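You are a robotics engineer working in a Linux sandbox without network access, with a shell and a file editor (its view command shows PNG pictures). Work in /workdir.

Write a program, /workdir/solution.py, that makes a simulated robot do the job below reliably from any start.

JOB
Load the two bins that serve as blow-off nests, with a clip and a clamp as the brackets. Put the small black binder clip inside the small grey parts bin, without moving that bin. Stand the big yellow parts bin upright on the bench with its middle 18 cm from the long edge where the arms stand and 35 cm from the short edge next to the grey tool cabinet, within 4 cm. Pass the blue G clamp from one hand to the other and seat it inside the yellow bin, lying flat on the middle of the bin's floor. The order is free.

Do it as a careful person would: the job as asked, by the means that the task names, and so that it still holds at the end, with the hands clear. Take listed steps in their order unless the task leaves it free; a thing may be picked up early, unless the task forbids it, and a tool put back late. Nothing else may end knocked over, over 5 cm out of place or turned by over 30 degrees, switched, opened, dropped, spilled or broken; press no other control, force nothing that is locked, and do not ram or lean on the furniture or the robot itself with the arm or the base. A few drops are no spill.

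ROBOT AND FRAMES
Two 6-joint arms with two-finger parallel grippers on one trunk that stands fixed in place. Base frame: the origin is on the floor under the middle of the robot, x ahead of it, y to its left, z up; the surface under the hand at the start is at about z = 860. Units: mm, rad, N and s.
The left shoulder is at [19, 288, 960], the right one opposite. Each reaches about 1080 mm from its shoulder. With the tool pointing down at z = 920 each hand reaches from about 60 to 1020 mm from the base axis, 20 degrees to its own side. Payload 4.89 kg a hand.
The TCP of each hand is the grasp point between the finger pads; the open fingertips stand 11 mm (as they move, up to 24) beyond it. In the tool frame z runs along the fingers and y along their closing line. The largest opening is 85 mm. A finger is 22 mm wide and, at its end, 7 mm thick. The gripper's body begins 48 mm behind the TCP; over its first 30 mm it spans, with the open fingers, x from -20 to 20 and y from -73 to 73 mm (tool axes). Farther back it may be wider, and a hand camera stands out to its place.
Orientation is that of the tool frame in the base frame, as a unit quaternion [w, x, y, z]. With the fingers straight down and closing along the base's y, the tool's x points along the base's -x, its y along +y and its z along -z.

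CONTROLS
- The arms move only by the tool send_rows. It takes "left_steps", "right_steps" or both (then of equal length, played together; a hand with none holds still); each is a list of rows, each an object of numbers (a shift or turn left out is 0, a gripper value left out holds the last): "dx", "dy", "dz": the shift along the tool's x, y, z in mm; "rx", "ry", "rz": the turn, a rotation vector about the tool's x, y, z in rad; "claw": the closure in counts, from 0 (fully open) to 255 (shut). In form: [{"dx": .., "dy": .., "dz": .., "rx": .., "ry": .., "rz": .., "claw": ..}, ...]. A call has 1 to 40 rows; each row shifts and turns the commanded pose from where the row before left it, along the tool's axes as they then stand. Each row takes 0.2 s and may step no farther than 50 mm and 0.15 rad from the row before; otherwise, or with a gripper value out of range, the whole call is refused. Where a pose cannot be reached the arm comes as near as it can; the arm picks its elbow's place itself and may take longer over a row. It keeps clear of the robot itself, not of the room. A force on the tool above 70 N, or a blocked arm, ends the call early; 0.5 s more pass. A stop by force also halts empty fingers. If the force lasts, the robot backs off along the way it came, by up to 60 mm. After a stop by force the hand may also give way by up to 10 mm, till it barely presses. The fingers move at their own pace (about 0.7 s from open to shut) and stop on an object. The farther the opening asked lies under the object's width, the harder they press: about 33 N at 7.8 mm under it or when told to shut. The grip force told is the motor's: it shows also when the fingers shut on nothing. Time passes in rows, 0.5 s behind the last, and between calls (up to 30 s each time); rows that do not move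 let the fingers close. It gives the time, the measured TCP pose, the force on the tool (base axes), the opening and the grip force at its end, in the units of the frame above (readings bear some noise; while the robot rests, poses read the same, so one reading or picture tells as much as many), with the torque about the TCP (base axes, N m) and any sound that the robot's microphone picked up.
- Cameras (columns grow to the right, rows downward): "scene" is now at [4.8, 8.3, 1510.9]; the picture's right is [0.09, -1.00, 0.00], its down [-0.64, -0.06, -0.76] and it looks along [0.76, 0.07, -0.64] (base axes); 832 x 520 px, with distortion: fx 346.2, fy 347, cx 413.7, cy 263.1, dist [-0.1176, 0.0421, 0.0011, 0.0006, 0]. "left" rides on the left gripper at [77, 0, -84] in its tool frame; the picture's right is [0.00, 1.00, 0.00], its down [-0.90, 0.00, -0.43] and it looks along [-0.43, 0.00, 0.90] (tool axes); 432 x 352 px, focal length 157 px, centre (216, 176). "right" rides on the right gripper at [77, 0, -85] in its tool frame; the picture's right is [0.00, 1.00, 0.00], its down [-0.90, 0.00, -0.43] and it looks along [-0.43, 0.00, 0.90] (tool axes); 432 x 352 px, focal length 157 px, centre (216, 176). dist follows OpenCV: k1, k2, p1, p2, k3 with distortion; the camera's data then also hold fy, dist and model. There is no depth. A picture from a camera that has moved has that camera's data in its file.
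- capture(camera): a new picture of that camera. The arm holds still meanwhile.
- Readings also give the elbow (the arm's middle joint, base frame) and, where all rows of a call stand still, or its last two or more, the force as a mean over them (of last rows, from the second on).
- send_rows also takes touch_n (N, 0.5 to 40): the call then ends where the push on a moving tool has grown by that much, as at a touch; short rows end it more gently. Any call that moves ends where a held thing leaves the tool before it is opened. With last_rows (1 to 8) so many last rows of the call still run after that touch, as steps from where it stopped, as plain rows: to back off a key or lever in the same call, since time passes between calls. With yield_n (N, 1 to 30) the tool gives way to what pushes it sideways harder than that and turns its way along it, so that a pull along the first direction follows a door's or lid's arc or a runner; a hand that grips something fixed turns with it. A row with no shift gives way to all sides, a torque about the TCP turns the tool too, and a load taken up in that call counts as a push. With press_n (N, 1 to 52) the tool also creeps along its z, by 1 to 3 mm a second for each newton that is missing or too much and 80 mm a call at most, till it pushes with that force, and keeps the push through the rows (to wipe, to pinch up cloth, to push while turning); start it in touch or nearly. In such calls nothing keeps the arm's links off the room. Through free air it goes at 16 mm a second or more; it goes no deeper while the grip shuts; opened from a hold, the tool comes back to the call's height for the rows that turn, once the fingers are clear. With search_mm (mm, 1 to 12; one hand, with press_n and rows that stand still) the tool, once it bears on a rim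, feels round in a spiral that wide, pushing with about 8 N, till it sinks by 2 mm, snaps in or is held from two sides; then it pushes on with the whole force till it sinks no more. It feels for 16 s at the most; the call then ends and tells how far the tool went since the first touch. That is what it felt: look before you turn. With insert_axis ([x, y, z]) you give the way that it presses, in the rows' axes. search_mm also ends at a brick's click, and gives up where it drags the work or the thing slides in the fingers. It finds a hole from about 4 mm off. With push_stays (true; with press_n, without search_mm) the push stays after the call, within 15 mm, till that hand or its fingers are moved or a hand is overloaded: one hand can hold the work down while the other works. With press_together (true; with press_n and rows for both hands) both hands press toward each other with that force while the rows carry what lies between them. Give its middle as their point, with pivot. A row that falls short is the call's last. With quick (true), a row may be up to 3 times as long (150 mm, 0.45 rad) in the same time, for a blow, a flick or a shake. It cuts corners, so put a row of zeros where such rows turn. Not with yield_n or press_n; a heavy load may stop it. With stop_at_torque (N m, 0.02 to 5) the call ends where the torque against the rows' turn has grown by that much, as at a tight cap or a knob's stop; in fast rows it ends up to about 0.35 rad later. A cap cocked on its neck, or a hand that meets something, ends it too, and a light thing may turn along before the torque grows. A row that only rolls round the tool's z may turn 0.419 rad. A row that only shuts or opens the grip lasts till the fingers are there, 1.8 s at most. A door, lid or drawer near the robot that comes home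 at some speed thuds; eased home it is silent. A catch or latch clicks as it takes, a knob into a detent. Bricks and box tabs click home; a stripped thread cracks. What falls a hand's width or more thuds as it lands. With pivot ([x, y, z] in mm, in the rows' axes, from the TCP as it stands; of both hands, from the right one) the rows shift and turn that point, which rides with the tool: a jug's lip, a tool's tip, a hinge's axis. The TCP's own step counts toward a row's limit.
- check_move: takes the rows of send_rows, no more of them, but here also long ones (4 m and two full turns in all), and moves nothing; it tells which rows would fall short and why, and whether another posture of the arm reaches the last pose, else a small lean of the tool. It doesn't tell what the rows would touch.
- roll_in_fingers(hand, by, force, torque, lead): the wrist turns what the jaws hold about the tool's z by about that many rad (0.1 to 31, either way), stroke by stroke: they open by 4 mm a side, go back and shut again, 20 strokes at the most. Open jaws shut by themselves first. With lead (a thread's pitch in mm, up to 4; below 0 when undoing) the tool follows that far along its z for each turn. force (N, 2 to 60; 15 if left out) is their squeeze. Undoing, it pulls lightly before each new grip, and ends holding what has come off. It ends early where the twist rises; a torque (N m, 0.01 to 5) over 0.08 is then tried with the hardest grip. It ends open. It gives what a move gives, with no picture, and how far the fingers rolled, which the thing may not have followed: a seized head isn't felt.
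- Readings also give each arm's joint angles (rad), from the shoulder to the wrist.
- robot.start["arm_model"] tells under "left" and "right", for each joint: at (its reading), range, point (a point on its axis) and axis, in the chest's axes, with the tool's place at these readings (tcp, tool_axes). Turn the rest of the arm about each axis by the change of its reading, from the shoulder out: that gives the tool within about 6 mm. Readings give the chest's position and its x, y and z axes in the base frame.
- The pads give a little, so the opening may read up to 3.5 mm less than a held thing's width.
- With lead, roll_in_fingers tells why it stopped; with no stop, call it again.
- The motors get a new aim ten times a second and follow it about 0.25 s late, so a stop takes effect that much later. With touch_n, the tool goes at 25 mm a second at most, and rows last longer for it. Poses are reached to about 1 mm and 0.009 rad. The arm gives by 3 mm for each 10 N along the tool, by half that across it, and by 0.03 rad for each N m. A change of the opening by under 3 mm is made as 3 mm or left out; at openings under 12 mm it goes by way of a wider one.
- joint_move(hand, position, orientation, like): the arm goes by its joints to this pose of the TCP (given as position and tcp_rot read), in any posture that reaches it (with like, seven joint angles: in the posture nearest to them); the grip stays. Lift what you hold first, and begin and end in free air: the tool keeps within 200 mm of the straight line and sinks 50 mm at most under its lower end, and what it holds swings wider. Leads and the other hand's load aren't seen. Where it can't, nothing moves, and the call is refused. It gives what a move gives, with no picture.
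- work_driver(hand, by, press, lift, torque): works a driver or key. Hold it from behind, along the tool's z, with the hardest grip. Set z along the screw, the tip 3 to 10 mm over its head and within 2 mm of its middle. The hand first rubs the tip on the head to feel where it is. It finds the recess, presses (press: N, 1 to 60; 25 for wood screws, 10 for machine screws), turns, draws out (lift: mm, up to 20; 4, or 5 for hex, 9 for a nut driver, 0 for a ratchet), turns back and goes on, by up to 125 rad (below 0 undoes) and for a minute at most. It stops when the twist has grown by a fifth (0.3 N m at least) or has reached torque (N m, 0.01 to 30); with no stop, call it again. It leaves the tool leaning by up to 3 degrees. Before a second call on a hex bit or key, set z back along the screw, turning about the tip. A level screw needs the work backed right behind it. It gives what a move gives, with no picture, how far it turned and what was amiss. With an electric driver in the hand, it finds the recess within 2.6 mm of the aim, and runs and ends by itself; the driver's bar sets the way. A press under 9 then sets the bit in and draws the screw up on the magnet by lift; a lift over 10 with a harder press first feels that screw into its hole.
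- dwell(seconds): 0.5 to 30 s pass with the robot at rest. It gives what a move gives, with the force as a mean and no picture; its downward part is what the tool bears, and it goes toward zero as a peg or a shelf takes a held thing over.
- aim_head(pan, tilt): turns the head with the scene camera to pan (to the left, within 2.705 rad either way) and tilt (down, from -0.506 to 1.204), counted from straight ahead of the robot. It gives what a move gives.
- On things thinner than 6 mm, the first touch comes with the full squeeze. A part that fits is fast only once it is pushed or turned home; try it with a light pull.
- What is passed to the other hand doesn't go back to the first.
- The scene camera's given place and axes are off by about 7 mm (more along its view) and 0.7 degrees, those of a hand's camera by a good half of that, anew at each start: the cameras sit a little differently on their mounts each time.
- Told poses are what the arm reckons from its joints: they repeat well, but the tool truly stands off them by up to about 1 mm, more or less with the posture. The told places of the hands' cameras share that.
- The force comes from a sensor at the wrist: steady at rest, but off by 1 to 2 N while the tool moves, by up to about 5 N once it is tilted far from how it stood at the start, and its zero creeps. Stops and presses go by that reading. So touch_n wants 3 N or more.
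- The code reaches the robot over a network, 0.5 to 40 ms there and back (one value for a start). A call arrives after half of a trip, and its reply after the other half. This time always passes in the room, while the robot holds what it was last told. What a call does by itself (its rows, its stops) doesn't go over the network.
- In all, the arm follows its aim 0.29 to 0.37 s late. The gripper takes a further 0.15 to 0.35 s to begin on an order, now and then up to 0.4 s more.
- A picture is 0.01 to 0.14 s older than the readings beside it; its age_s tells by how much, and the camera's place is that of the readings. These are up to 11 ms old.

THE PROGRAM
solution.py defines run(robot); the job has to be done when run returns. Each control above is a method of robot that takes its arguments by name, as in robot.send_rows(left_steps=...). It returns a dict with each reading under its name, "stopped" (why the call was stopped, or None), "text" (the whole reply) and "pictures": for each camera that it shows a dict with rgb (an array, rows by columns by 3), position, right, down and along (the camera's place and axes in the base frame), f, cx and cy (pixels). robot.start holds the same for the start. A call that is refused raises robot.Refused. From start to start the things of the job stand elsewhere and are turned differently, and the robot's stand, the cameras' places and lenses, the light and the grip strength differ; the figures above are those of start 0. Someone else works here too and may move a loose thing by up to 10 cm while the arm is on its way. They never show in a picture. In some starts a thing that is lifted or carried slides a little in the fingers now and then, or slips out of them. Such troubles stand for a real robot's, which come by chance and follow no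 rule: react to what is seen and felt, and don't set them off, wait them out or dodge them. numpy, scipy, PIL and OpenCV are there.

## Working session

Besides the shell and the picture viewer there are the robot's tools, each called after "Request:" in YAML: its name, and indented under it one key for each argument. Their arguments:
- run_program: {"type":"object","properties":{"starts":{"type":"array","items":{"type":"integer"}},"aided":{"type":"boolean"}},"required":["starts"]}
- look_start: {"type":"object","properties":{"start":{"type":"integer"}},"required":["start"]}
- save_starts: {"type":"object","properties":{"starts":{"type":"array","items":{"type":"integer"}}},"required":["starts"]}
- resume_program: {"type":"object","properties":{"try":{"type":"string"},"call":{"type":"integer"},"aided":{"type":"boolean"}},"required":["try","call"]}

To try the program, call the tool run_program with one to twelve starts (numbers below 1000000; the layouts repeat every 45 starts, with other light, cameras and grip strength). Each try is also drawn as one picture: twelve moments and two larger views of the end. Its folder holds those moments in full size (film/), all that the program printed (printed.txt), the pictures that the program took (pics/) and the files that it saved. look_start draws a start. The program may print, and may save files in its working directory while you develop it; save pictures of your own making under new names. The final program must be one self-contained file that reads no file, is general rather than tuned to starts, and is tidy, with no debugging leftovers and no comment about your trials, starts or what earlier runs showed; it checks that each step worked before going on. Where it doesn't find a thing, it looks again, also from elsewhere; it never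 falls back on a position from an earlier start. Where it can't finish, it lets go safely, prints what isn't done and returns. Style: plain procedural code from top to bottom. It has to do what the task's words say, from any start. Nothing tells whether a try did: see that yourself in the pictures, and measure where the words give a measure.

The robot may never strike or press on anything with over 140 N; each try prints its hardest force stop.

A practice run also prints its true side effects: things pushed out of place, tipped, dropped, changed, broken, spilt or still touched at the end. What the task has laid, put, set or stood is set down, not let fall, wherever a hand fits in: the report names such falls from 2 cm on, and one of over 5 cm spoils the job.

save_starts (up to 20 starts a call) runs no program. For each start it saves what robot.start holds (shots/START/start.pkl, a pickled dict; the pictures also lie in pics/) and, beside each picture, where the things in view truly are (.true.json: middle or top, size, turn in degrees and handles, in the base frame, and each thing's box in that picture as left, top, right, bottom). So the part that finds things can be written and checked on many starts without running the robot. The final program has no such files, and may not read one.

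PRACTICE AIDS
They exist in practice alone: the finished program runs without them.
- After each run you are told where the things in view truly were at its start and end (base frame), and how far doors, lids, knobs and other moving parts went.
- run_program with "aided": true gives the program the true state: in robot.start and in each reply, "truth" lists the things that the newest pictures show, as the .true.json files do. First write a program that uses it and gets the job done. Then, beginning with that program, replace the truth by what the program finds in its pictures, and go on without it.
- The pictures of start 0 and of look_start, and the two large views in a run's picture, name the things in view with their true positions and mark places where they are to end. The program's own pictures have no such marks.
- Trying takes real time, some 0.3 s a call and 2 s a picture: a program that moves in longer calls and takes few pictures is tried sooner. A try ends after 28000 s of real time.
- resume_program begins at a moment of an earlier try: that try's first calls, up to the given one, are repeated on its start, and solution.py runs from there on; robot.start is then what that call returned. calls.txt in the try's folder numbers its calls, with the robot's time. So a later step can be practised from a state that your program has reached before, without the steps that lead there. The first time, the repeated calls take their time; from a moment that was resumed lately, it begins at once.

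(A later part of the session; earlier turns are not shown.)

```bash
cd /workdir && cat vis.py
```

```text
# ---------------------------------------------------------------- pictures and what they show

FINE = 3
mounts = {"left": np.zeros(7), "right": np.zeros(7)}
wood = {}
world = {}


def camera_of(picture, error=None):
    """Pose and focal length of a picture's camera, corrected for how it truly sits on its mount."""
    error = mounts[picture["hand"]] if error is None else error
    T = np.eye(4)
    T[:3] = np.array([picture[k] for k in ("right", "down", "along", "position")]).T
    return T @ shift(*error[:3]) @ spin(error[3:6]), picture["f"] * (1 + error[6])


def project(picture, points, camera=None):
    T, f = camera or camera_of(picture)
    local = (np.asarray(points, float) - T[:3, 3]) @ T[:3, :3]
    return f * local[..., :2] / np.maximum(local[..., 2:], 5.0) + [picture["cx"] - 0.5, picture["cy"] - 0.5]


def on_level(picture, pixels, z, camera=None):
    T, f = camera or camera_of(picture)
    rays = (np.asarray(pixels, float) - [picture["cx"] - 0.5, picture["cy"] - 0.5]) / f @ T[:3, :2].T + T[:3, 2]
    return T[:3, 3] + rays * (z - T[2, 3]) / np.minimum(rays[..., 2:], -1e-3)


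def bench_grid(x0, x1, y0, y1, step):
    return np.stack(np.meshgrid(np.arange(x0, x1, step), np.arange(y0, y1, step), BENCH, indexing="ij"), -1)[:, :, 0]


def look_up(picture, image, points):
    pixels = project(picture, points).astype(np.float32)
    return cv2.remap(image.astype(np.float32), pixels[..., 0], pixels[..., 1], cv2.INTER_LINEAR)


def outline(picture, pieces, T, camera=None, scale=1):
    """The mask of what convex pieces cover in a picture enlarged by scale, and the window that it fills."""
    pixels = (project(picture, apply(T, np.vstack(pieces)), camera) + 0.5) * scale - 0.5
    size = np.array(picture["rgb"].shape[1::-1]) * scale
    low, high = np.clip(pixels.min(0) - 1, 0, size - 1).astype(int), np.clip(pixels.max(0) + 2, 1, size).astype(int)
    mask = np.zeros((high - low)[::-1], np.uint8)
    corners = np.round(np.clip(pixels - low, -3e4, 3e4) * 16).astype(np.int32)
    for piece in np.split(corners, np.cumsum([len(p) for p in pieces[:-1]], dtype=int)):
        cv2.fillConvexPoly(mask, cv2.convexHull(piece), 1, cv2.LINE_8, 4)
    return mask, np.s_[low[1]:high[1], low[0]:high[0]]


def cover(picture, pieces, T, grow=0):
    image = np.zeros(picture["rgb"].shape[:2], np.uint8)
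    mask, window = outline(picture, pieces, T)
    image[window] = mask
    return cv2.dilate(image, np.ones((2 * grow + 1,) * 2, np.uint8)) > 0


def hands_in(picture):
    """Where the robot's own grippers hide the view."""
    hidden = np.zeros(picture["rgb"].shape[:2], bool)
    for hand, (T, opening) in picture["hands"].items():
        pieces = hand_pieces(opening)
        if hand == picture["hand"]:
            hidden |= cover(picture, pieces[:-3], T, 4)
        elif (apply(inv(camera_of(picture)[0]) @ T, np.vstack(pieces))[:, 2] > 10).all():
            hidden |= cover(picture, pieces, T, 3)
    return hidden


def tint_and_light(picture):
    """Blueness and brightness of each pixel, in logarithms and counted from those of the bench's wood."""
    smooth = cv2.GaussianBlur(picture["rgb"].astype(np.float32), (0, 0), 0.7) + 6
    tint0, light0 = wood.get(picture["hand"], (0, 0))
    tint = np.log(smooth[..., 2] / smooth[..., 0]) - tint0
    return np.where(smooth[..., 0] > 250, np.minimum(tint, 0), tint), np.log(smooth.sum(2)) - light0


def vote(value, limit, softness):
    return np.clip((value - limit) / softness, -1, 1)


def wood_votes(picture):
    """For each pixel 1 on bare wood, -1 on something else, 0 where the view is hidden."""
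    tint, light = tint_and_light(picture)
    votes = np.minimum(vote(-tint, -0.2, 0.08), vote(light, -0.9, 0.2))
    return votes * ((tint > -0.2) & ~hands_in(picture))


def colour_votes(picture, name):
    """For each colour of a thing: 1 on pixels of that colour, -1 on others, 0 where nothing can be told."""
    tint, light = tint_and_light(picture)
    hidden = hands_in(picture)
    yellow, blue = vote(-tint, 0.3, 0.15), vote(tint, 0.6, 0.15)
    if name == "yellow bin":
        if "clamp" in world:
            hidden |= cover(picture, solid(world["clamp"][0]), world["clamp"][1], 3) & (yellow < 0)
        return {"yellow": np.where(hidden, 0, yellow)}
    pixels = np.dstack(np.indices(tint.shape)[::-1])
    spots = apply(inv(world["bench"]), on_level(picture, pixels, BENCH))
    plain = ~hidden & (spots[..., :2].min(2) > 3) & (spots[..., 0] < 740)
    grey = np.minimum(vote(tint, 0.14, 0.07), -vote(tint, 0.65, 0.1))
    dark = vote(-light, 0.75, 0.2)
    if name == "clamp":
        return {"blue": np.where(hidden, np.maximum(blue, 0), blue), "steel": np.maximum(grey, dark) * plain}
    for other in set(world) - {"bench", "clip", name}:
        plain &= ~cover(picture, solid(world[other][0]), world[other][1], 3)
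    dull = np.maximum(grey, np.minimum(dark, -blue)) * plain * (yellow < 0)
    if name == "grey bin":
        return {"grey": dull}
    return {"black": dull, "steel": np.maximum(dull, vote(light, 0.2, 0.1) * plain)}


def calibrate(pictures):
    """Find how a hand's camera sits on its mount, from the wood grain seen in pictures from several places."""
    hand = pictures[0]["hand"]
    samples = []
    for picture in pictures:
        images = (~hands_in(picture) & (picture["rgb"][..., 0] < 245), *tint_and_light(picture))
        clear, tint, light = (look_up(picture, i, bench_grid(420, 660, -100, 550, 5)) for i in images)
        samples.append(np.c_[tint[clear > 0.9], light[clear > 0.9]])
    samples = np.vstack(samples)
    counts, edges = np.histogram(samples[:, 0], np.arange(-0.8, -0.15, 0.04))
    wood[hand] = np.median(samples[abs(samples[:, 0] - edges[counts.argmax()] - 0.02) < 0.1], axis=0)

    step, half = 1.5, 16
    grid = bench_grid(270, 900, *((0, 700) if hand == "left" else (-400, 300)), step)
    for reach in (18, 5, 3):
        views = []
        for picture in pictures:
            bare = (look_up(picture, wood_votes(picture), grid) > 0.5).astype(np.float32)
            grain = look_up(picture, tint_and_light(picture)[1], grid)
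            grain -= cv2.GaussianBlur(grain * bare, (0, 0), 5) / (cv2.GaussianBlur(bare, (0, 0), 5) + 1e-3)
            views.append((picture, grain * bare, cv2.erode(bare, np.ones((2 * half + 5,) * 2)) > 0))
        matches = []
        for (first, grain_a, bare_a), (second, grain_b, bare_b) in itertools.combinations(views, 2):
            found = []
            edge = half + reach
            for i, j in edge + half * np.argwhere((bare_a & bare_b)[edge:-edge - 1:half, edge:-edge - 1:half]):
                fits = cv2.matchTemplate(grain_b[i - edge:i + edge + 1, j - edge:j + edge + 1],
                                         grain_a[i - half:i + half + 1, j - half:j + half + 1], cv2.TM_CCOEFF_NORMED)
                u, v = np.unravel_index(fits.argmax(), fits.shape)
                if fits[u, v] < 0.7 or not (0 < u < 2 * reach and 0 < v < 2 * reach):
                    continue
                peak = fits[u - 1:u + 2, v - 1:v + 2].astype(float)
                slope = np.array([peak[2, 1] - peak[0, 1], peak[1, 2] - peak[1, 0]]) / 2
                mixed = (peak[0, 2] + peak[2, 0] - peak[0, 0] - peak[2, 2]) / 4
                bend = np.array([[2 * peak[1, 1] - peak[2, 1] - peak[0, 1], mixed],
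                                 [mixed, 2 * peak[1, 1] - peak[1, 2] - peak[1, 0]]])
                if np.linalg.eigvalsh(bend)[0] > 1e-4:
                    offset = np.clip(np.linalg.solve(bend, slope), -1, 1) + [u - reach, v - reach]
                    found.append((project(first, grid[i, j]), project(second, grid[i, j] + [*offset * step, 0]),
                                  np.linalg.cholesky(bend / np.trace(bend)).T))
            if found:
                matches.append((first, second, *map(np.array, zip(*found))))

        spread = np.array([5, 5, 5, 0.008, 0.008, 0.008, 0.015])

        def misfit(error):
            gaps = [error / spread * 0.3]
            for first, second, pixels_a, pixels_b, weights in matches:
                gap = (on_level(first, pixels_a, BENCH, camera_of(first, error))
                       - on_level(second, pixels_b, BENCH, camera_of(second, error)))
                gaps.append(np.einsum("nij,nj->ni", weights, gap[:, :2]).ravel())
            return np.concatenate(gaps)

        for scale in (4, 0.7):
            mounts[hand] = least_squares(misfit, mounts[hand], loss="cauchy", f_scale=scale, x_scale=spread).x


def climb(score, steps, fineness=0.03):
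    """The offsets, within a few steps of zero, that give the highest score; and that score."""
    steps = np.array(steps, float)
    simplex = np.vstack([np.zeros(len(steps)), np.eye(len(steps))])
    result = minimize(lambda v: -score(v * steps), simplex[0], method="Nelder-Mead",
                      options={"initial_simplex": simplex, "xatol": fineness, "fatol": np.inf})
    return result.x * steps, -result.fun


def find_bench(pictures):
    """The frame of the bench's near right corner, x across the bench and y along its long edge."""
    grid = bench_grid(150, 900, -600, 650, 3)
    seen = np.array([look_up(picture, wood_votes(picture), grid) for picture in pictures])
    votes = np.where(seen.max(0) > 0.5, 1, 0.5 * seen.min(0))
    beyond = votes[::-1, ::-1].cumsum(0).cumsum(1)[::-1, ::-1]
    corner = shift(*grid[np.unravel_index(beyond.argmax(), beyond.shape)])
    offsets, _ = climb(lambda v: np.sum(votes * vote(apply(inv(corner @ flat(*v, 0)), grid)[..., :2].min(2), 0, 3)),
                       (8, 8, 2))
    return corner @ flat(*offsets, 0)


def views_of(name, pictures):
    views = []
    for picture in pictures:
        votes = colour_votes(picture, name)
        fine = {c: cv2.resize(v.astype(np.float32), None, fx=FINE, fy=FINE) for c, v in votes.items()}
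        views.append((picture, camera_of(picture), votes, fine))
    return views


def agreement(views, shape, T):
    """The votes for a shape standing at T."""
    total = 0.0
    for picture, camera, _, fine in views:
        for colour, pieces in shape["parts"].items():
            mask, window = outline(picture, pieces, T, camera, FINE)
            total += cv2.mean(fine[colour][window], mask)[0] * cv2.countNonZero(mask)
    return total / FINE ** 2


def quality(views, shape, T):
    """Near 1 if a picture shows most of the shape at T, and the pictures show its colour there but not around it."""
    colour, pieces = next(iter(shape["parts"].items()))
    inner, outer, shown = [], [], 0
    for picture, camera, votes, _ in views:
        inside = cover(picture, pieces, T)
        ring = int(np.clip(25 * picture["f"] / np.linalg.norm(camera[0][:3, 3] - T[:3, 3]), 5, 20))
        around = cover(picture, pieces, T, ring) & ~cover(picture, solid(shape), T, 2)
        inner.append(votes[colour][inside])
        outer.append(votes[colour][around])
        in_frame = np.mean((abs(project(picture, apply(T, np.vstack(pieces))) / [picture["cx"], picture["cy"]] - 1) < 1).all(1))
        shown = max(shown, in_frame * np.count_nonzero(inner[-1]) / max(30, inside.sum()))
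    inner, outer = np.concatenate(inner), np.concatenate(outer)
    contrast = inner.sum() / (abs(inner).sum() + 1) - outer.sum() / (abs(outer).sum() + 1)
    return contrast / 2 * min(1, shown / 0.5)


def places_like(views, shape):
    """The places on the bench where a picture shows a patch of the shape's colour and about its size."""
    colour, pieces = next(iter(shape["parts"].items()))
    places = []
    for picture, camera, votes, _ in views:
        patches = cv2.morphologyEx((votes[colour] > 0).astype(np.uint8), cv2.MORPH_OPEN, np.ones((3, 3)))
        _, _, stats, centres = cv2.connectedComponentsWithStats(patches)
        for area, centre in zip(stats[1:, cv2.CC_STAT_AREA], centres[1:]):
            place = on_level(picture, centre, BENCH + min(0.6 * shape["top"], 80))
            x, y, _ = apply(inv(world["bench"]), place)
            if area > 20 and -20 < x < (700 if y < 570 else 390) and -20 < y < 1000:
                share = area / max(1, outline(picture, pieces, flat(*place[:2], 0), camera)[0].sum())
                if 0.25 < share < 2.5:
                    places.append((abs(np.log(share)), place))
    distinct = []
    for _, place in sorted(places, key=lambda entry: entry[0]):
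        if all(np.linalg.norm(place - other) > 15 + 0.3 * shape["top"] for other in distinct):
            distinct.append(place)
    return distinct[:8]


def settle(views, shape, T, step, fineness):
    offsets, score = climb(lambda v: agreement(views, shape, T @ flat(*v, 0)), (step, step, 6), fineness)
    return score * shape["odds"], shape, T @ flat(*offsets, 0)


def find(name, pictures):
    """Look for a thing at rest in these pictures; if it is there, note its shape and pose in world."""
    views = views_of(name, pictures)
    shapes = SHAPES[name]
    step = 4 + shapes[0]["top"] / 10
    groups = []
    for place in places_like(views, shapes[0]):
        guesses = []
        for shape in shapes:
            middle = np.vstack(next(iter(shape["parts"].values()))).mean(0) * [1, 1, 0]
            ring = [flat(*place[:2], yaw) @ shift(*-middle) for yaw in range(0, 360, 20)]
            scores = np.array([agreement(views, shape, T) for T in ring])
            peaks = np.flatnonzero((scores >= np.roll(scores, 1)) & (scores > np.roll(scores, -1)))
            guesses += [(shape, ring[i]) for i in peaks[np.argsort(-scores[peaks])][:2]]
        groups.append(guesses)
    if name in world:
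        shape, T = world[name]
        groups.append([(shape, flat(T[0, 3], T[1, 3], heading(T)))])
    fits = []
    for guesses in filter(None, groups):
        rough = sorted((settle(views, *guess, step, 0.15) for guess in guesses), key=lambda fit: -fit[0])
        if quality(views, *rough[0][1:]) > 0.4:
            score, shape, T = max((settle(views, shape, T @ turn("z", yaw), step / 3, 0.03)
                                   for _, shape, T in rough[:2] for yaw in (0, 180)), key=lambda fit: fit[0])
            fits.append((quality(views, shape, T) * score / (abs(score) + 50), shape, T))
    rank, shape, T = max(fits, key=lambda fit: fit[0], default=(0, None, None))
    if rank > 0.55:
        world[name] = shape, T
    return rank > 0.55
```

```bash
cd /workdir && cat job.py
```

```text
# ---------------------------------------------------------------- looking

HIGH = 1105.0
PARK = {"left": flat(430, 620, 0, 1200) @ DOWN, "right": flat(450, -330, 0, 1200) @ DOWN}
ROUND = {"left": [(520, 200, -30, 1130), (450, 480, 0, 1060), (560, 380, 75, 1100), (430, 330, -100, 1160)],
         "right": [(480, -230, 60, 1160), (620, -80, 0, 1130), (700, -200, -70, 1180), (450, 20, -20, 1140)]}
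sights = {}


def travel(robot, hand, target, opening=86):
    """Take an empty hand to a pose, at a height where nothing is in its way."""
    if tool(hand)[2, 3] < HIGH - 10:
        move(robot, hand, shift(z=HIGH - tool(hand)[2, 3]) @ tool(hand))
    arrived = move(robot, hand, shift(z=max(0, HIGH - target[2, 3])) @ target, opening=opening)
    return arrived and (target[2, 3] > HIGH - 1 or move(robot, hand, target, step=30))


def park(robot, hand):
    if np.linalg.norm(tool(hand)[:3, 3] - PARK[hand][:3, 3]) > 30:
        travel(robot, hand, PARK[hand])


def make_way_for(robot, hand):
    park(robot, "left" if hand == "right" else "right")


def take(robot, hand):
    picture = robot.capture(camera=hand)["pictures"][hand]
    return dict(picture, hand=hand, hands={h: (tool(h), width(h)) for h in SHOULDER})


def look_round(robot, turned=0):
    """Pictures of the whole work area, from several places with each hand's camera."""
    pictures = []
    for hand, poses in ROUND.items():
        make_way_for(robot, hand)
        for x, y, yaw, z in poses:
            travel(robot, hand, flat(x, y, yaw + turned, z) @ DOWN)
            pictures.append(take(robot, hand))
    return pictures


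def see(robot, hand, name):
    """Find a thing in a new picture, helped by the last ones if it has stayed where it was."""
    picture = take(robot, hand)
    stayed = quality(views_of(name, [picture]), *world[name]) > 0.5
    sights[name] = (sights.get(name, [])[-2:] if stayed else []) + [picture]
    return find(name, sights[name])


def apart(name, a, b):
    """The farthest that any corner of a thing lies from itself at two poses."""
    points = np.vstack(solid(world[name][0]))
    return np.linalg.norm(apply(a, points) - apply(b, points), axis=1).max()


def still_there(robot, hand, name):
    """Check in a new picture that a thing is where it was, and refine its pose."""
    shape, before = world[name]
    sights[name] = sights[name][-2:] + [take(robot, hand)]
    views = views_of(name, sights[name])
    T = settle(views[-1:], shape, before, 4, 0.05)[2]
    if quality(views[-1:], shape, T) < 0.6 or apart(name, before, T) > 12:
        sights[name] = sights[name][-1:]
        return False
    world[name] = settle(views, shape, T, 2, 0.03)[1:]
    return True


def look_down_on(robot, name, offset=(0, 0)):
    """Look for a thing from above the place where it was last, or from beside that."""
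    x, y = world[name][1][:2, 3] + offset
    hand = "left" if y > 180 else "right"
    poses = [flat(x, y, yaw, HIGH) @ DOWN @ shift(x=-37) for yaw in range(0, 360, 30)]
    make_way_for(robot, hand)
    travel(robot, hand, min((T for T in poses if twist(hand, T) < 160),
                            key=lambda T: max(stretch(hand, T), REACH - 20) + twist(hand, T) / 20))
    return see(robot, hand, name)


def locate(robot, name):
    """Get a good view of a thing: seek it where it was last, then round there, then all over the bench."""
    offsets = [(0, 0), (0, 120), (0, -120), (120, 0)] if name in world else []
    if any(look_down_on(robot, name, offset) for offset in offsets):
        overhead = np.linalg.norm(sights[name][-1]["position"][:2] - world[name][1][:2, 3]) < 65
        return overhead or look_down_on(robot, name)
    sights[name] = []
    return find(name, look_round(robot, 45)) and look_down_on(robot, name)


def marks_on_grey_floor():
    """The area, in square mm, that stands out from the shading of the grey bin's floor in its last picture."""
    picture, floor = sights["grey bin"][-1], bench_grid(-38, 39, -66, 67, 1)
    light = look_up(picture, tint_and_light(picture)[1], apply(world["grey bin"][1] @ shift(z=8 - BENCH), floor)).ravel()
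    x, y = floor.reshape(-1, 3)[:, :2].T / 50
    terms = np.c_[x ** 0, x, y, x * y, x ** 2, y ** 2, x ** 4, y ** 4]
    shading = least_squares(lambda v: terms @ v - light, np.r_[np.median(light), np.zeros(7)], loss="cauchy", f_scale=0.05)
    return np.count_nonzero(abs(shading.fun) > 0.2)


def as_held(robot, hand, grip, cameras):
    """The grip as the clamp truly sits in it: it can slide between the pads, and swing about them and its spine."""
    views = views_of("clamp", [take(robot, camera) for camera in cameras])
    wrist = tool(hand)
    T = wrist @ inv(grip["pose"])
    pads = apply(wrist, (0, 0, tip(grip["held"]) - 10))

    def moved(v):
        swing = spin(np.radians(v[2]) * wrist[:3, 1]) @ spin(np.radians(v[3]) * T[:3, 0])
        return shift(*(pads + wrist[:3, [0, 2]] @ v[:2])) @ swing @ shift(*-pads) @ T

    best = np.zeros(4)
    for steps in ((6, 6, 10, 10), (-3, -3, -5, -5), (1, 1, 2, 2)):
        best += climb(lambda v: agreement(views, world["clamp"][0], moved(best + v)), steps, 0.08)[0]
    return dict(grip, pose=inv(moved(best)) @ wrist)


# ---------------------------------------------------------------- room on the bench

def cells(points):
    return np.clip((points[:, :2] + [0, 800]) / 2, 0, 899).astype(np.int32)


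def relief(without, margin):
    """The heights, on a 2 mm grid, of all that stands on the bench but one thing, widened by a margin."""
    pieces = [apply(world["bench"], piece) for piece in FIXTURES]
    for name in set(world) - {"bench", without}:
        pieces += [apply(world[name][1], piece) for piece in solid(world[name][0])]
    heights = np.full((900, 900), BENCH, np.float32)
    for piece in sorted(pieces, key=lambda piece: piece[:, 2].max()):
        cv2.fillConvexPoly(heights, cv2.convexHull(cells(piece)), piece[:, 2].max() + margin / 3)
    return cv2.dilate(heights, cv2.getStructuringElement(cv2.MORPH_ELLIPSE, (margin + 1, margin + 1)))


def skin(pieces):
    """Points spread over convex pieces."""
    k = np.array([0, 0.2, 0.4])[:, None, None, None]
    return np.vstack([(k * piece + (1 - k) * piece[:, None]).reshape(-1, 3) for piece in pieces])


def headroom(heights, T, points):
    points = apply(T, points)
    columns, rows = cells(points).T
    return (points[:, 2] - heights[rows, columns]).min()


def ease(hand, reliefs, T, opening):
    """How well a hand fits at a pose: about its clearance in mm, and far below zero if it doesn't fit."""
    points = skin(hand_pieces(opening))
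    margins = [margin for margin, heights in reliefs.items() if headroom(heights, T, points) > 0]
    return max(margins) - twist(hand, T) / 100 if margins and can_reach(hand, T) else -1000


def reliefs_round(name):
    return {margin: relief(name, margin) for margin in range(2, 13, 2)}


def free_spot(name, near, yaw):
    """A pose for a thing with bare bench all round it, not far from a point."""
    room = 2 * cv2.distanceTransform((relief(name, 2) == BENCH).astype(np.uint8), cv2.DIST_L2, 5)
    spots = apply(world["bench"], bench_grid(110, 200, 100, 760, 20).reshape(-1, 3))
    columns, rows = cells(spots).T
    scores = np.minimum(room[rows, columns], 170) - np.linalg.norm(spots[:, :2] - near[:2], axis=1) / 5
    return flat(*spots[scores.argmax(), :2], yaw)


# ---------------------------------------------------------------- gripping, carrying and setting down

LIFT = 32.0


def grip_at(x, y, yaw, lean, held, opening, cost=0.0, z=1.5):
    """A grip in a thing's frame, with the fingers reaching down to z; a lean below 0 is toward the camera."""
    pose = flat(x, y, yaw, z + 11 * abs(np.sin(np.radians(lean)))) @ turn("y", lean) @ DOWN @ shift(z=-tip(held))
    return {"pose": pose, "held": held, "opening": opening, "cost": cost + abs(lean) / 7}


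def best_grip(hand, name, grips, *places):
    """The grip that leaves the hand most room, both where the thing lies and at these places; None if none fits."""
    reliefs = reliefs_round(name)
    scores = [min(ease(hand, reliefs, T @ grip["pose"], grip["opening"]) for T in (world[name][1], *places))
              - grip["cost"] for grip in grips]
    return grips[np.argmax(scores)] if max(scores) > -100 else None


def holding(hand, grip):
    return 0.4 * grip["held"] < width(hand) < grip["held"] + 6 and "left the tool" not in (now["stopped"] or "")


def note_held(hand, name, grip):
    world[name], sights[name] = (world[name][0], tool(hand) @ inv(grip["pose"])), []


def pick(robot, hand, name, grip):
    """Close a hand on a thing, looking twice on the way down in case it has been moved."""
    make_way_for(robot, hand)
    if not travel(robot, hand, shift(z=130) @ world[name][1] @ grip["pose"], grip["opening"]):
        return False
    for height, step in ((45, 5), (0, 3)):
        if not still_there(robot, hand, name):
            return False
        target = shift(z=height) @ world[name][1] @ grip["pose"]
        if not move(robot, hand, target, step, touch_n=6) and tool(hand)[2, 3] > target[2, 3] + 4:
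            return False
    fingers(robot, hand, 0)
    sights[name] = []
    if holding(hand, grip):
        return True
    let_go(robot, hand, name, grip)
    return False


def route(hand, name, grip, target):
    """Two legs that take a held thing over a pose of the tool, each as low as what stands there allows."""
    heights, about = relief(name, 10), inv(grip["pose"])[:3, 3]
    points = skin(hand_pieces(grip["held"]) + [apply(inv(grip["pose"]), piece) for piece in solid(world[name][0])])
    points = points[np.unique(points // 6, axis=0, return_index=True)[1]]
    start = shift(z=target[2, 3] - tool(hand)[2, 3]) @ tool(hand)
    ends = np.array([apply(T, about)[:2] for T in (start, target)])
    corners = [*ends, *apply(world["bench"], bench_grid(60, 560, 60, 900, 50).reshape(-1, 3))[:, :2]]
    routes = []
    for corner in sorted(corners, key=lambda corner: np.linalg.norm(ends - corner, axis=1).sum())[:70]:
        for via in (shift(*(corner - ends[0])) @ start, shift(*(corner - ends[1])) @ target):
            cost, stops = 0 if can_reach(hand, via) else 1000, []
            for a, b in ((start, via), (via, target)):
                poses = line(hand, a, b, 20, about)
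                lift = LIFT - min(headroom(heights, T, points) for T in (a, *poses))
                cost += len(poses) * (1 + max(0, lift - LIFT) / 40)
                stops += [shift(z=lift) @ a, shift(z=lift) @ b]
            routes.append((cost, stops))
    return min(routes, key=lambda entry: entry[0])[1]


def carry(robot, hand, name, grip, target):
    """Bring a held thing over a pose of the tool; False if it is lost or stopped on the way."""
    about = inv(grip["pose"])[:3, 3]
    arrived = all(move(robot, hand, T, 20, about=about) and holding(hand, grip) for T in route(hand, name, grip, target))
    note_held(hand, name, grip)
    return arrived


def lower(robot, hand, target, early=15):
    """Go down to a pose, the last of the way slowly, or till something bears; gives the height that is left."""
    if move(robot, hand, shift(z=early) @ target, 5, touch_n=6):
        move(robot, hand, target, 2, touch_n=9)
    return tool(hand)[2, 3] - target[2, 3]


def let_go(robot, hand, name, grip):
    """Open the fingers a little and draw them out upward."""
    note_held(hand, name, grip)
    fingers(robot, hand, grip["held"] + 11)
    move(robot, hand, shift(z=50) @ tool(hand), 5, touch_n=8)
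    move(robot, hand, shift(z=max(0, 1010 - tool(hand)[2, 3])) @ tool(hand), 12)


def put_aside(robot, hand, name, grip, near):
    """Empty a hand: what it still holds is set down on free bench near a pose."""
    fingers(robot, hand, 0)
    if holding(hand, grip):
        target = free_spot(name, near[:2, 3], heading(near)) @ grip["pose"]
        carry(robot, hand, name, grip, target)
        if holding(hand, grip):
            lower(robot, hand, shift(z=target[2, 3] - tool(hand)[2, 3]) @ tool(hand))
    let_go(robot, hand, name, grip)


def move_thing(robot, hand, name, grips, place):
    """Try to take a thing to another place on the bench; False if no grip fits."""
    grip = best_grip(hand, name, grips, place)
    if grip and pick(robot, hand, name, grip):
        if carry(robot, hand, name, grip, place @ grip["pose"]):
            lower(robot, hand, place @ grip["pose"])
            let_go(robot, hand, name, grip)
        else:
            put_aside(robot, hand, name, grip, world[name][1])
    return grip is not None


def put_into(robot, name, grip, bin_name, pose_in_bin, slack):
    """Try to set what the right hand holds down in a bin, where it may bear up to slack above that pose."""
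    origin = world[name][1]
    for _ in range(2):
        if not carry(robot, "right", name, grip, world[bin_name][1] @ pose_in_bin):
            break
        if not still_there(robot, "right", bin_name):
            find(bin_name, sights[bin_name])
            break
        target = world[bin_name][1] @ pose_in_bin
        move(robot, "right", shift(z=tool("right")[2, 3] - target[2, 3]) @ target, 10)
        if lower(robot, "right", target, slack) < slack or not holding("right", grip):
            return let_go(robot, "right", name, grip)
        sights[bin_name] = []
    put_aside(robot, "right", name, grip, origin)


# ---------------------------------------------------------------- the job

TRIES = 8
GOAL = shift(180, 350)
OFFERING = flat(160, 680, -90, 0)
notes = {}


def clip_grips():
    """Grips from all sides; the one across the clip's width is the firmest."""
    shape = world["clip"][0]
    grips = []
    for yaw in np.arange(0, 360, 22.5):
        across = apply(turn("z", -yaw), np.vstack(solid(shape)))[:, 1]
        held = np.ptp(across)
        x, y, _ = apply(turn("z", yaw), (0, across.min() + held / 2, 0))
        cost = 0 if abs(held - 32) < 0.5 else 7 + abs(held - 32) / 10
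        grips += [grip_at(x, y, yaw, lean, held, held + spare, cost + 30 / spare)
                  for lean in (0, -15, 15, -30, 30) for spare in (22, 10)]
    return grips


def clip_in_grey_bin(grip):
    """The tool's pose in the grey bin's frame that holds the clip just over the floor, with the camera in the clear."""
    load = apply(DOWN @ inv(grip["pose"]), np.vstack(solid(world["clip"][0])))
    middle = (load.max(0) + load.min(0)) / 2
    z = 9 - min(load[:, 2].min(), -tip(grip["held"]))
    poses = [flat(0, -4, yaw, z) @ shift(x=-middle[0] / 2) @ DOWN for yaw in (0, 180)]
    reliefs, T = reliefs_round("grey bin"), world["grey bin"][1]
    toward_free_bench = world["bench"][:2, :2] @ (-1, 0.6)
    return max(poses, key=lambda pose: ease("right", reliefs, within_reach("right", T @ pose) @ shift(z=-1), 50)
               + (T @ pose)[:2, 0] @ toward_free_bench)


def put_clip(robot):
    """Put the clip in the grey bin; True once it is seen there."""
    for tries_left in range(TRIES, -1, -1):
        if not locate(robot, "grey bin"):
            return False
        marks = marks_on_grey_floor()
        if marks > notes.setdefault("marks on the empty floor", marks) + 120:
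            return True
        if 0 < tries_left < TRIES:
            locate(robot, "yellow bin")
        if not tries_left or not locate(robot, "clip"):
            return False
        grip = best_grip("right", "clip", clip_grips())
        if not grip:
            spot = free_spot("clip", apply(world["bench"], (150, 400, 0)), heading(world["clip"][1]))
            if not move_thing(robot, "left", "clip", clip_grips(), spot):
                return False
        elif pick(robot, "right", "clip", grip):
            put_into(robot, "clip", grip, "grey bin", clip_in_grey_bin(grip), 15)


def stand_bin(robot):
    """Stand the yellow bin at its place, its low front toward the cabinet; True once it is seen there."""
    goal = world["bench"] @ GOAL
    grips = [grip_at(x, 0, yaw, 0, 3, 40, z=99) for x in (73.5, -73.5) for yaw in (90, -90)]
    for tries_left in range(TRIES, -1, -1):
        if not locate(robot, "yellow bin"):
            return False
        off = inv(goal) @ world["yellow bin"][1]
        if np.hypot(*off[:2, 3]) < 20 and abs(heading(off)) < 15:
            return True
        if not tries_left or not move_thing(robot, "right", "yellow bin", grips, goal):
            return False


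def for_face_up(grip):
    """A grip on the clamp, mirrored if the clamp lies on its other face."""
    rest = world["clamp"][0]["rest"]
    return dict(grip, pose=rest @ grip["pose"] @ rest)


def clamp_grips():
    """Grips across screw and spine together, and on the spine alone."""
    return [for_face_up(grip_at(x, y, yaw, lean, held, opening, cost))
            for x, y, held, opening, cost in ((6, 12, 76.5, 86, 0), (10, 39, 21, 42, 5))
            for yaw in (0, 180) for lean in (0, -15, 15, -30, 30)]


def spine_grip(x, y, z, roll, lean):
    """The grip on the clamp's spine that fits into the yellow bin, with the camera over the anvil."""
    pose = shift(x, y, z) @ turn("x", roll) @ turn("y", lean) @ turn("z", 180) @ DOWN @ shift(z=11 - tip(21.5))
    return for_face_up({"pose": pose, "held": 21, "opening": 42, "cost": 0})


def lay_clamp_ready(robot):
    """Lay the clamp where both hands reach it, the anvil toward the right one; True once it is seen there."""
    place = world["bench"] @ OFFERING
    for tries_left in range(TRIES, -1, -1):
        if not locate(robot, "clamp"):
            return False
        if apart("clamp", place, world["clamp"][1]) < 20:
            return True
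        if not tries_left or not move_thing(robot, "left", "clamp", clamp_grips(), place):
            return False


def pass_clamp(robot):
    """Try to lift the clamp with the left hand and take it over with the right; gives the right one's grip."""
    offer, grip = for_face_up(grip_at(3.6, 12, 0, -40, 76.5, 86, z=1)), spine_grip(28, 39, 10.7, 12, 12)
    if not pick(robot, "left", "clamp", offer):
        return None
    resting = tool("left")
    meeting = shift(z=60) @ resting @ inv(offer["pose"]) @ grip["pose"]
    going = (travel(robot, "right", meeting @ shift(z=-120), grip["opening"])
             and move(robot, "left", shift(z=60) @ resting, 8) and holding("left", offer))
    if going:
        seen = tool("left") @ inv(as_held(robot, "left", offer, SHOULDER)["pose"]) @ grip["pose"]
        drift = (inv(meeting) @ seen @ shift(z=tip(21.5) - 11))[:3, 3] - (0, 0, tip(21.5) - 11)
        meeting = meeting @ shift(0, *drift[1:])
        going = (np.linalg.norm(drift) < 10 and seen[:3, 2] @ meeting[:3, 2] > np.cos(0.3)
                 and move(robot, "right", meeting @ shift(z=-35), 15) and holding("left", offer)
                 and move(robot, "right", meeting, 4, touch_n=6))
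    if going:
        fingers(robot, "right", 0)
    if not (going and holding("right", grip) and holding("left", offer)):
        fingers(robot, "right", grip["opening"])
        move(robot, "right", meeting @ shift(z=-120), 10)
        if holding("left", offer):
            lower(robot, "left", resting)
        let_go(robot, "left", "clamp", offer)
        return None
    fingers(robot, "left", 86)
    notes["passed"] = holding("right", grip)
    move(robot, "left", tool("left") @ shift(z=-80), 10)
    if holding("right", grip):
        grip = as_held(robot, "right", grip, SHOULDER)
    park(robot, "left")
    return grip


def take_clamp_again(robot):
    """Try to pick the clamp up with the right hand, since it mustn't go back to the left; gives the grip."""
    grip = best_grip("right", "clamp", [for_face_up(grip_at(26, 39, 180, lean, 21, 40, cost))
                                        for lean, cost in ((-12, 0), (0, 3), (-22, 0))])
    if not grip:
        move_thing(robot, "right", "clamp", clamp_grips(), free_spot("clamp", apply(world["bench"], (150, 300, 0)), -90))
    return grip if grip and pick(robot, "right", "clamp", grip) else None


def clamp_in_yellow_bin(grip):
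    """The tool's pose in the yellow bin's frame that lays the clamp on the middle of the floor.

    The hand is rolled over the screw, so that its knuckles pass between the walls."""
    x = apply(grip["pose"], (0, 0, tip(21.5) - 11))[0]
    lean = np.clip(np.degrees(np.arcsin(-grip["pose"][0, 2])), 0, 12)
    return turn("z", -90) @ spine_grip(x, 31, 13, 21, lean)["pose"]


def seat_clamp(robot):
    """Pass the clamp from the left hand to the right and seat it; True once it is seen on the middle of the floor."""
    for tries_left in range(TRIES, -1, -1):
        if not (stand_bin(robot) and locate(robot, "clamp")):
            return False
        x, y, _ = (inv(world["yellow bin"][1]) @ world["clamp"][1])[:3, 3]
        if abs(x) < 75 and abs(y) < 117:
            return notes.get("passed") and np.hypot(x, y) < 20
        if not tries_left:
            return False
        if notes.get("passed"):
            grip = take_clamp_again(robot)
        elif apart("clamp", world["bench"] @ OFFERING, world["clamp"][1]) < 20 or lay_clamp_ready(robot):
            grip = pass_clamp(robot)
        else:
            return False
        if grip:
            put_into(robot, "clamp", grip, "yellow bin", clamp_in_yellow_bin(grip), 30)


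def survey(robot):
    """Calibrate the hands' cameras, and find the bench and the things on it."""
    pictures = look_round(robot)
    for hand in SHOULDER:
        calibrate([picture for picture in pictures if picture["hand"] == hand])
    world["bench"] = find_bench(pictures)
    missed = [name for name in SHAPES if not find(name, pictures)]
    for name in missed:
        locate(robot, name)


def run(robot):
    now.update(robot.start)
    survey(robot)
    put_clip(robot)
    lay_clamp_ready(robot)
    seat_clamp(robot)
    done = {"the clip is not in the grey bin": put_clip(robot),
            "the yellow bin does not stand at its place": stand_bin(robot),
            "the clamp is not passed over and seated in the yellow bin": seat_clamp(robot)}
    for hand in SHOULDER:
        park(robot, hand)
    for text, worked in done.items():
        if not worked:
            print("Not done:", text)
```

```bash
cd /workdir && cat dev.py rep.py rl.py lib.py mk.sh; ls runs | tail -30
```

```text
# ======== development wrapper (not part of the final program)
import pickle, time, traceback
LOG = []; LINES = []; TRUTH = {}
def _key(t): return {'binder clip':'clip','g clamp':'clamp'}.get(t['name']) or (t['name']=='parts bin' and ('yellow bin' if t['size'][0]==150 else 'grey bin'))
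def _say(*a): LINES.append('%5.0f ' % now.get('time', 0) + ' '.join(str(x) for x in a))
def _pose(T): return '(%.0f,%.0f,%.0f|%.0f)' % (*T[:3, 3], heading(T))
def _w(): return {k: v if k == 'bench' else ([i for i, q in enumerate(SHAPES[k]) if q is v[0]][0], v[1]) for k, v in world.items()}
def take(robot, hand):
    r = robot.capture(camera=hand)
    p = dict(r["pictures"][hand], hand=hand, hands={h: (tool(h), width(h)) for h in SHOULDER})
    p['truth'] = r.get('truth') or []; p['world'] = _w(); p['n'] = len(LOG); LOG.append(p)
    return p
def _wrap(fn, show):
    f = globals()[fn]
    def g(*a, **k):
        t0 = time.process_time(); r = f(*a, **k)
        s = show(r, *a, **k)
        if s is not None: _say(fn, s, '[%.0fs]' % (time.process_time() - t0) if time.process_time() - t0 > 5 else '')
        return r
    globals()[fn] = g
def _found(r, name, pics):
    s = '%s %s pics%s' % (name, bool(r), [p['n'] for p in pics][-3:])
    if r:
        sh, T = world[name]; s += ' v%d %s q%.2f' % (_w()[name][0], _pose(T), quality(views_of(name, pics[-1:]), sh, T))
        for t in [t for p in pics[::-1] for t in p['truth'] if _key(t) == name][:1]:
            X = flat(t['centre'][0], t['centre'][1], t['yaw']); X = X @ shift(0, -13.5) if name == 'clip' else X
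            D = inv(X) @ T; s += ' err(%.1f,%.1f,%.1f) tilt%d' % (D[0, 3], D[1, 3], heading(D), t['tilt'])
    return s
def _grip(g):
    if not g: return 'None'
    return '%s lean%s held%.0f open%.0f' % (_pose(g['pose']), np.round(np.degrees(np.arcsin(-g['pose'][:2, 2]))), g['held'], g['opening'])
def _moved(r, robot, hand, target, *a, **k):
    D = inv(within_reach(hand, target)) @ tool(hand); ang = np.degrees(Rotation.from_matrix(D[:3, :3]).magnitude())
    if not r or np.linalg.norm(D[:3, 3]) > 3 or ang > 2:
        return '%s to %s off %s %.0fdeg w%.1f F%s %s' % (hand, _pose(target), np.round(tool(hand)[:3, 3] - target[:3, 3], 1), ang, width(hand), now[hand + '_wrist_force'], (now['stopped'] or '')[:90])
_wrap('find', _found)
_wrap('move', _moved)
_wrap('still_there', lambda r, robot, hand, name: _found(r, name, sights[name]))
_wrap('best_grip', lambda r, hand, name, *a: '%s %s %s' % (hand, name, _grip(r)))
_wrap('pick', lambda r, robot, hand, name, g: '%s %s %s w%.1f' % (hand, name, r, width(hand)))
_wrap('route', lambda r, hand, name, *a: ' '.join(_pose(T) for T in r))
_wrap('carry', lambda r, robot, hand, name, *a: '%s %s w%.1f' % (name, r, width(hand)))
_wrap('lower', lambda r, robot, hand, *a: '%s left %.1f w%.1f F%s' % (hand, r, width(hand), now[hand + '_wrist_force']))
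def _held(r, robot, hand, g, c):
    s = '%s %s -> %s' % (hand, _grip(g), _grip(r))
    for t in [t for t in LOG[-1]['truth'] + LOG[-2]['truth'] if _key(t) == 'clamp'][:1]:
        for q in (g, r): s += ' err%s' % np.round(apply(tool(hand) @ inv(q['pose']), (0, 0, 13.4)) - t['centre'], 1)
        s += ' tilt%d' % t['tilt']
    return s
_wrap('as_held', _held)
_wrap('marks_on_grey_floor', lambda r: r)
for _f in ('put_clip', 'stand_bin', 'lay_clamp_ready', 'seat_clamp', 'put_aside', 'look_round'):
    _wrap(_f, lambda r, *a: '== %s' % (r if not isinstance(r, list) else ''))
_wrap('pass_clamp', lambda r, *a: '== %s' % bool(r))
_run = run
def run(robot):
    try:
        _run(robot)
    except Exception:
        print(traceback.format_exc()[-900:]); _say(traceback.format_exc())
    open('log.txt', 'w').write('\n'.join(LINES))
    pickle.dump({'pics': LOG, 'mounts': mounts, 'wood': wood, 'world': _w()}, open('D.pkl', 'wb'))
import sys,glob,re
for d in sorted(glob.glob(f'runs/{sys.argv[1]}_start*'),key=lambda d:int(d.split('start')[1])):
    try: L=open(d+'/log.txt').read().split('\n')
    except: print(d,'no log'); continue
    print('==',d,L[-1].split()[0] if L[-1] else '')
    for l in L:
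        m=re.search(r'err\((.*?),(.*?),(.*?)\) tilt(\d+)',l)
        bad=m and 'pics[5, 6, 7]' not in l and int(m[4])<20 and (max(abs(float(m[1])),abs(float(m[2])))>4 or 5<abs(float(m[3]))<(174 if 'clip' in l else 181))
        lo=re.search(r'lower \w+ left (\S+)',l)
        if bad or 'False' in l or 'None' in l or 'Error' in l or (lo and float(lo[1])>11) or (' move ' in l and ('force on the tool changed' not in l)) or (m and int(m[4])>3):
            print('  ',l[:150])
from lib import *
def loadrun(run,s):
    D=pickle.load(open(f'runs/{run}_start{s}/D.pkl','rb')); reset(); sights.clear(); mounts.update(D['mounts']); wood.update(D['wood']); return D['pics'],D['world']
def setworld(W):
    world.clear()
    for k,v in W.items(): world[k]=v if k=='bench' else (SHAPES[k][v[0]],v[1])
exec(open('mot.py').read()+open('shp.py').read()+open('vis.py').read()+open('job.py').read())
from sh import *
import time
def tp(t):
    T=flat(t['centre'][0],t['centre'][1],t['yaw'])
    return T@shift(0,-13.5,0) if 'clip' in t['name'] else T
def key(t): return {'binder clip':'clip','g clamp':'clamp'}.get(t['name']) or (t['name']=='parts bin' and ('yellow bin' if t['size'][0]==150 else 'grey bin'))
def prep(D):
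    for p in D:
        if 'hand' not in p:
            p['hand']=p['name']; p['hands']={h:(p['tools'][h],p['widths'][h]) for h in p['tools']}
    return [p for p in D if p['hand']!='scene']
def tr(p,k):
    for t in p['truth']:
        if key(t)==k: return t
def err(k,t):
    D=inv(tp(t))@world[k][1]
    return '%s v%d d(%.1f,%.1f) a%.1f'%(k[:4],[i for i,s in enumerate(SHAPES[k]) if s is world[k][0]][0],D[0,3],D[1,3],heading(D))
def reset():
    world.clear(); wood.clear()
    for h in mounts: mounts[h]=np.zeros(7)
def draw(p,items,z=2):
    im=cv2.resize(bgr(p),None,fx=z,fy=z,interpolation=cv2.INTER_CUBIC)
    for pieces,T,col in items:
        m,w=outline(p,pieces,T,None,z); M=np.zeros(im.shape[:2],np.uint8); M[w]=m
        cv2.drawContours(im,cv2.findContours(M,cv2.RETR_LIST,cv2.CHAIN_APPROX_NONE)[0],-1,col,1)
    return im
def restore(s,f='M008.pkl'):
    reset(); m,w,W=pickle.load(open(f,'rb'))[s]; mounts.update(m); wood.update(w)
    for k,v in W.items(): world[k]=v if k=='bench' else (SHAPES[k][v[0]],v[1])
def items(names=None):
    return [(sum(v[0]['parts'].values(),[]),v[1],(0,0,255)) for k,v in world.items() if k!='bench' and (names is None or k in names)]
def vm(v): return cv2.cvtColor(((v+1)*127).astype('uint8'),cv2.COLOR_GRAY2BGR)
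cd /workdir; if [ "$1" = final ]; then cat mot.py shp.py vis.py job.py > solution.py; else cat mot.py shp.py vis.py job.py dev.py > solution.py; fi; python3 -c "import solution"
004_start26
004_start3
004_start5
004_start6
004_start7
004_start8
005_start0
006_start0
006_start8
007_start1
008_start0
008_start2
008_start3
008_start5
008_start7
008_start8
009_start8
010_start0
010_start8
011_start0
011_start3
011_start8
012_start1
012_start12
012_start13
012_start17
012_start19
012_start2
012_start5
012_start7
```

```bash
cd /workdir && cat runs/012_start13/log.txt | cut -c1-190; ls runs/012_start13 runs/012_start13/film
```

```text
   34 look_round ==  
   34 find yellow bin True pics[5, 6, 7] v0 (490,-219,860|-90) q0.97 err(-1.0,0.4,-0.0) tilt0 
   34 find grey bin True pics[5, 6, 7] v0 (749,-256,860|-138) q0.96 err(-0.7,3.5,0.5) tilt0 
   34 find clamp True pics[5, 6, 7] v0 (550,358,860|165) q0.93 err(-1.6,-0.7,0.2) tilt0 [11s]
   34 find clip True pics[5, 6, 7] v0 (392,-74,860|-46) q0.96 err(0.4,0.8,-1.0) tilt0 [5s]
   59 find grey bin True pics[8] v0 (746,-255,860|-139) q0.99 err(0.7,0.5,-0.5) tilt0 
   59 marks_on_grey_floor 82 
   62 find clip True pics[9] v0 (392,-74,860|-47) q0.96 err(0.4,0.7,-1.7) tilt0 
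   62 best_grip right clip (0,6,27|-90) lean[ 0. 15.] held32 open54 
   66 still_there clip True pics[9, 10] v0 (392,-74,860|-47) q0.96 err(-0.2,1.2,-2.2) tilt0 
   71 still_there clip True pics[9, 10, 11] v0 (392,-74,860|-45) q0.99 err(0.2,0.3,-0.5) tilt0 
   77 pick right clip True w32.1 
   77 route (396,-69,922|-135) (594,-87,922|-135) (594,-87,987|-135) (739,-255,987|-139) 
   81 move right to (594,-87,922|-135) off [-128.6   11.6    0.3] 0deg w0.0 F[-0.7, -0.2, 0.3] stopped in row 5 (right hand): the held thing left the tool; the commanded pose is now the 
   81 carry clip False w0.0 
   89 put_aside == None 
   94 find grey bin True pics[8, 12] v0 (746,-255,860|-140) q0.99 err(0.6,0.8,-0.7) tilt0 
   94 marks_on_grey_floor 84 
   96 find yellow bin True pics[13] v0 (490,-220,860|-90) q0.96 err(0.3,-0.1,0.1) tilt0 
   99 find clip True pics[14] v0 (432,-62,860|-39) q0.97 err(0.3,2.3,0.1) tilt0 
   99 best_grip right clip (0,0,25|90) lean[-0. -0.] held32 open54 
  106 still_there clip True pics[14, 15] v0 (432,-63,860|-39) q0.92 err(0.6,1.0,0.2) tilt0 
  111 still_there clip True pics[14, 15, 16] v0 (431,-64,860|-39) q0.94 err(0.8,0.0,-0.1) tilt0 
  118 pick right clip True w32.1 
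  118 route (431,-64,917|51) (590,-41,917|-140) (590,-41,962|-140) (748,-248,962|-140) 
  121 move right to (431,-64,917|51) off [-0.4  0.1 -0.7] 0deg w20.8 F[-1.4, -0.1, -0.8] stopped in row 4 (right hand): the held thing left the tool; the commanded pose is now the 
  121 carry clip False w20.8 
  129 put_aside == None 
  136 find grey bin True pics[8, 12, 17] v0 (746,-254,860|-139) q0.99 err(0.3,0.3,-0.3) tilt0 
  136 marks_on_grey_floor 83 
  138 find yellow bin True pics[13, 18] v0 (490,-221,860|-90) q0.96 err(0.5,0.2,0.0) tilt0 
  141 find clip True pics[19] v1 (441,-51,860|-39) q0.97 err(0.6,-1.1,-0.3) tilt0 
  141 best_grip right clip (0,0,25|90) lean[-0. -0.] held32 open54 
  149 still_there clip True pics[19, 20] v1 (442,-52,860|-39) q0.96 err(1.7,-1.7,-0.1) tilt0 
  154 still_there clip True pics[19, 20, 21] v1 (441,-52,860|-40) q0.95 err(1.6,-2.2,-0.5) tilt0 
  160 pick right clip True w32.1 
  160 route (442,-53,917|50) (590,-41,917|-139) (590,-41,962|-139) (743,-251,962|-139) 
  175 carry clip True w32.1 
  175 still_there grey bin True pics[12, 17, 22] v0 (746,-255,860|-140) q0.89 err(0.3,0.9,-1.3) tilt0 
  182 lower right left 0.0 w32.1 F[-1.4, -1.3, 0.7] 
  193 find grey bin True pics[17, 22, 23] v0 (746,-255,860|-140) q0.99 err(0.3,0.9,-1.3) tilt0 
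  193 marks_on_grey_floor 1034 
  193 put_clip == True [9s]
  200 find clamp True pics[24] v0 (548,358,860|165) q0.95 err(-0.3,-0.1,-0.3) tilt0 
  200 best_grip left clamp (6,12,16|-0) lean[-0. -0.] held76 open86 
  204 still_there clamp True pics[24, 25] v0 (549,358,860|165) q0.96 err(-0.5,-0.6,-0.1) tilt0 
  209 still_there clamp True pics[24, 25, 26] v0 (549,358,860|165) q0.96 err(-0.5,-0.6,-0.1) tilt0 
  215 pick left clamp True w76.4 
  215 route (540,348,907|165) (540,348,907|165) (540,348,907|165) (502,323,907|-90) 
  224 carry clamp True w76.4 
  228 lower left left 1.1 w76.4 F[0.2, 0.2, -4.4] 
  241 find clamp True pics[27] v0 (490,328,860|-89) q0.94 err(-1.1,-1.7,0.3) tilt0 
  241 lay_clamp_ready == True 
  246 find yellow bin True pics[13, 18, 28] v0 (490,-220,860|-90) q0.96 err(0.5,0.2,0.0) tilt0 
  246 best_grip right yellow bin (-74,0,123|-90) lean[-0. -0.] held3 open40 
  249 still_there yellow bin True pics[18, 28, 29] v0 (490,-220,860|-90) q0.96 err(-0.0,0.4,0.1) tilt0 
  254 still_there yellow bin True pics[28, 29, 30] v0 (490,-220,860|-90) q0.98 err(0.2,0.3,0.1) tilt0 
  260 pick right yellow bin True w3.2 
  260 route (490,-147,1016|180) (436,-1,1016|-90) (436,-1,1015|-90) (436,-1,1015|-90) 
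  262 move right to (490,-147,1016|180) off [-0.4 -0.3 -0.1] 0deg w0.0 F[-1.3, -1.1, -0.2] stopped in row 4 (right hand): the held thing left the tool; the commanded pose is now the 
  262 carry yellow bin False w0.0 
  269 put_aside == None 
  272 find yellow bin True pics[31] v0 (490,-220,860|-90) q0.96 err(0.4,1.1,0.2) tilt0 
  272 best_grip right yellow bin (-74,0,123|-90) lean[-0. -0.] held3 open40 
  274 still_there yellow bin True pics[31, 32] v0 (490,-220,860|-90) q0.96 err(-0.3,0.9,0.4) tilt0 
  278 still_there yellow bin True pics[31, 32, 33] v0 (490,-220,860|-90) q0.97 err(-0.2,0.8,0.3) tilt0 
  284 pick right yellow bin True w2.7 
  284 route (490,-147,1016|-180) (436,-1,1016|-90) (436,-1,1015|-90) (436,-1,1015|-90) 
  294 carry yellow bin True w2.7 
  299 lower right left 1.2 w2.7 F[-1.9, -2.5, -0.1] 
  309 find yellow bin True pics[34] v0 (509,-1,860|0) q0.95 err(0.5,0.2,0.1) tilt0 
  309 stand_bin == True 
  315 find clamp True pics[27, 35] v0 (490,328,860|-89) q0.92 err(-1.0,-1.6,0.1) tilt0 
  323 still_there clamp True pics[27, 35, 36] v0 (491,328,860|-89) q0.94 err(-1.2,-1.3,0.3) tilt0 
  328 still_there clamp True pics[35, 36, 37] v0 (491,328,860|-88) q0.90 err(-1.0,-1.1,0.7) tilt0 
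  334 pick left clamp True w76.4 
  342 as_held left (-6,12,19|180) lean[-40.  -0.] held76 open86 -> (-7,12,19|177) lean[-40.  -2.] held76 open86 err[-1.2  2.   0.2] err[-1.3  0.4  0.7] tilt0 
  354 as_held right (31,36,23|3) lean[ 12. -12.] held21 open42 -> (28,36,22|3) lean[ 13. -14.] held21 open42 err[ 0.1  1.9 -0.8] err[ 0.3 -1.   1.5] tilt1 
  360 pass_clamp == True 
  360 route (528,299,921|-86) (528,282,921|-86) (528,282,1050|-86) (536,-28,1050|-86) 
  372 carry clamp True w20.8 
  372 still_there yellow bin True pics[34, 42] v0 (509,-3,860|-0) q0.91 err(0.1,-1.6,-0.2) tilt0 
  383 move right to (535,-30,885|-86) off [ 0.2 -0.6  7.8] 0deg w20.8 F[-1.4, -2.1, -2.7] stopped in row 17 (right hand): the force on the tool changed by as much as was asked; the 
  383 lower right left 7.8 w20.8 F[-1.4, -2.1, -2.7] 
  395 find yellow bin True pics[34, 42, 43] v0 (509,-2,860|0) q0.94 err(0.1,-0.7,0.0) tilt0 
  395 stand_bin == True 
  398 find clamp True pics[44] v0 (506,-0,860|-91) q0.85 err(-1.0,1.6,-0.7) tilt0 
  398 seat_clamp == True [10s]
  402 find grey bin True pics[22, 23, 45] v0 (746,-255,860|-140) q0.99 err(0.4,1.0,-1.2) tilt0 
  402 marks_on_grey_floor 1039 
  402 put_clip == True 
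  405 find yellow bin True pics[42, 43, 46] v0 (509,-2,860|0) q0.93 err(0.1,-0.7,0.0) tilt0 
  405 stand_bin == True 
  409 find yellow bin True pics[43, 46, 47] v0 (509,-0,860|0) q0.94 err(0.2,0.6,0.1) tilt0 
  409 stand_bin == True 
  411 find clamp True pics[44, 48] v0 (505,-0,860|-91) q0.85 err(-1.0,1.3,-0.6) tilt0 
  411 seat_clamp == True 
runs/012_start13:
D.pkl
calls.txt
film
film.png
log.txt
pics
printed.txt
solution.py

runs/012_start13/film:
00_0s.png
01_19s.png
02_65s.png
03_84s.png
04_105s.png
05_136s.png
06_170s.png
07_213s.png
08_254s.png
09_299s.png
10_371s.png
11_415s.png
```

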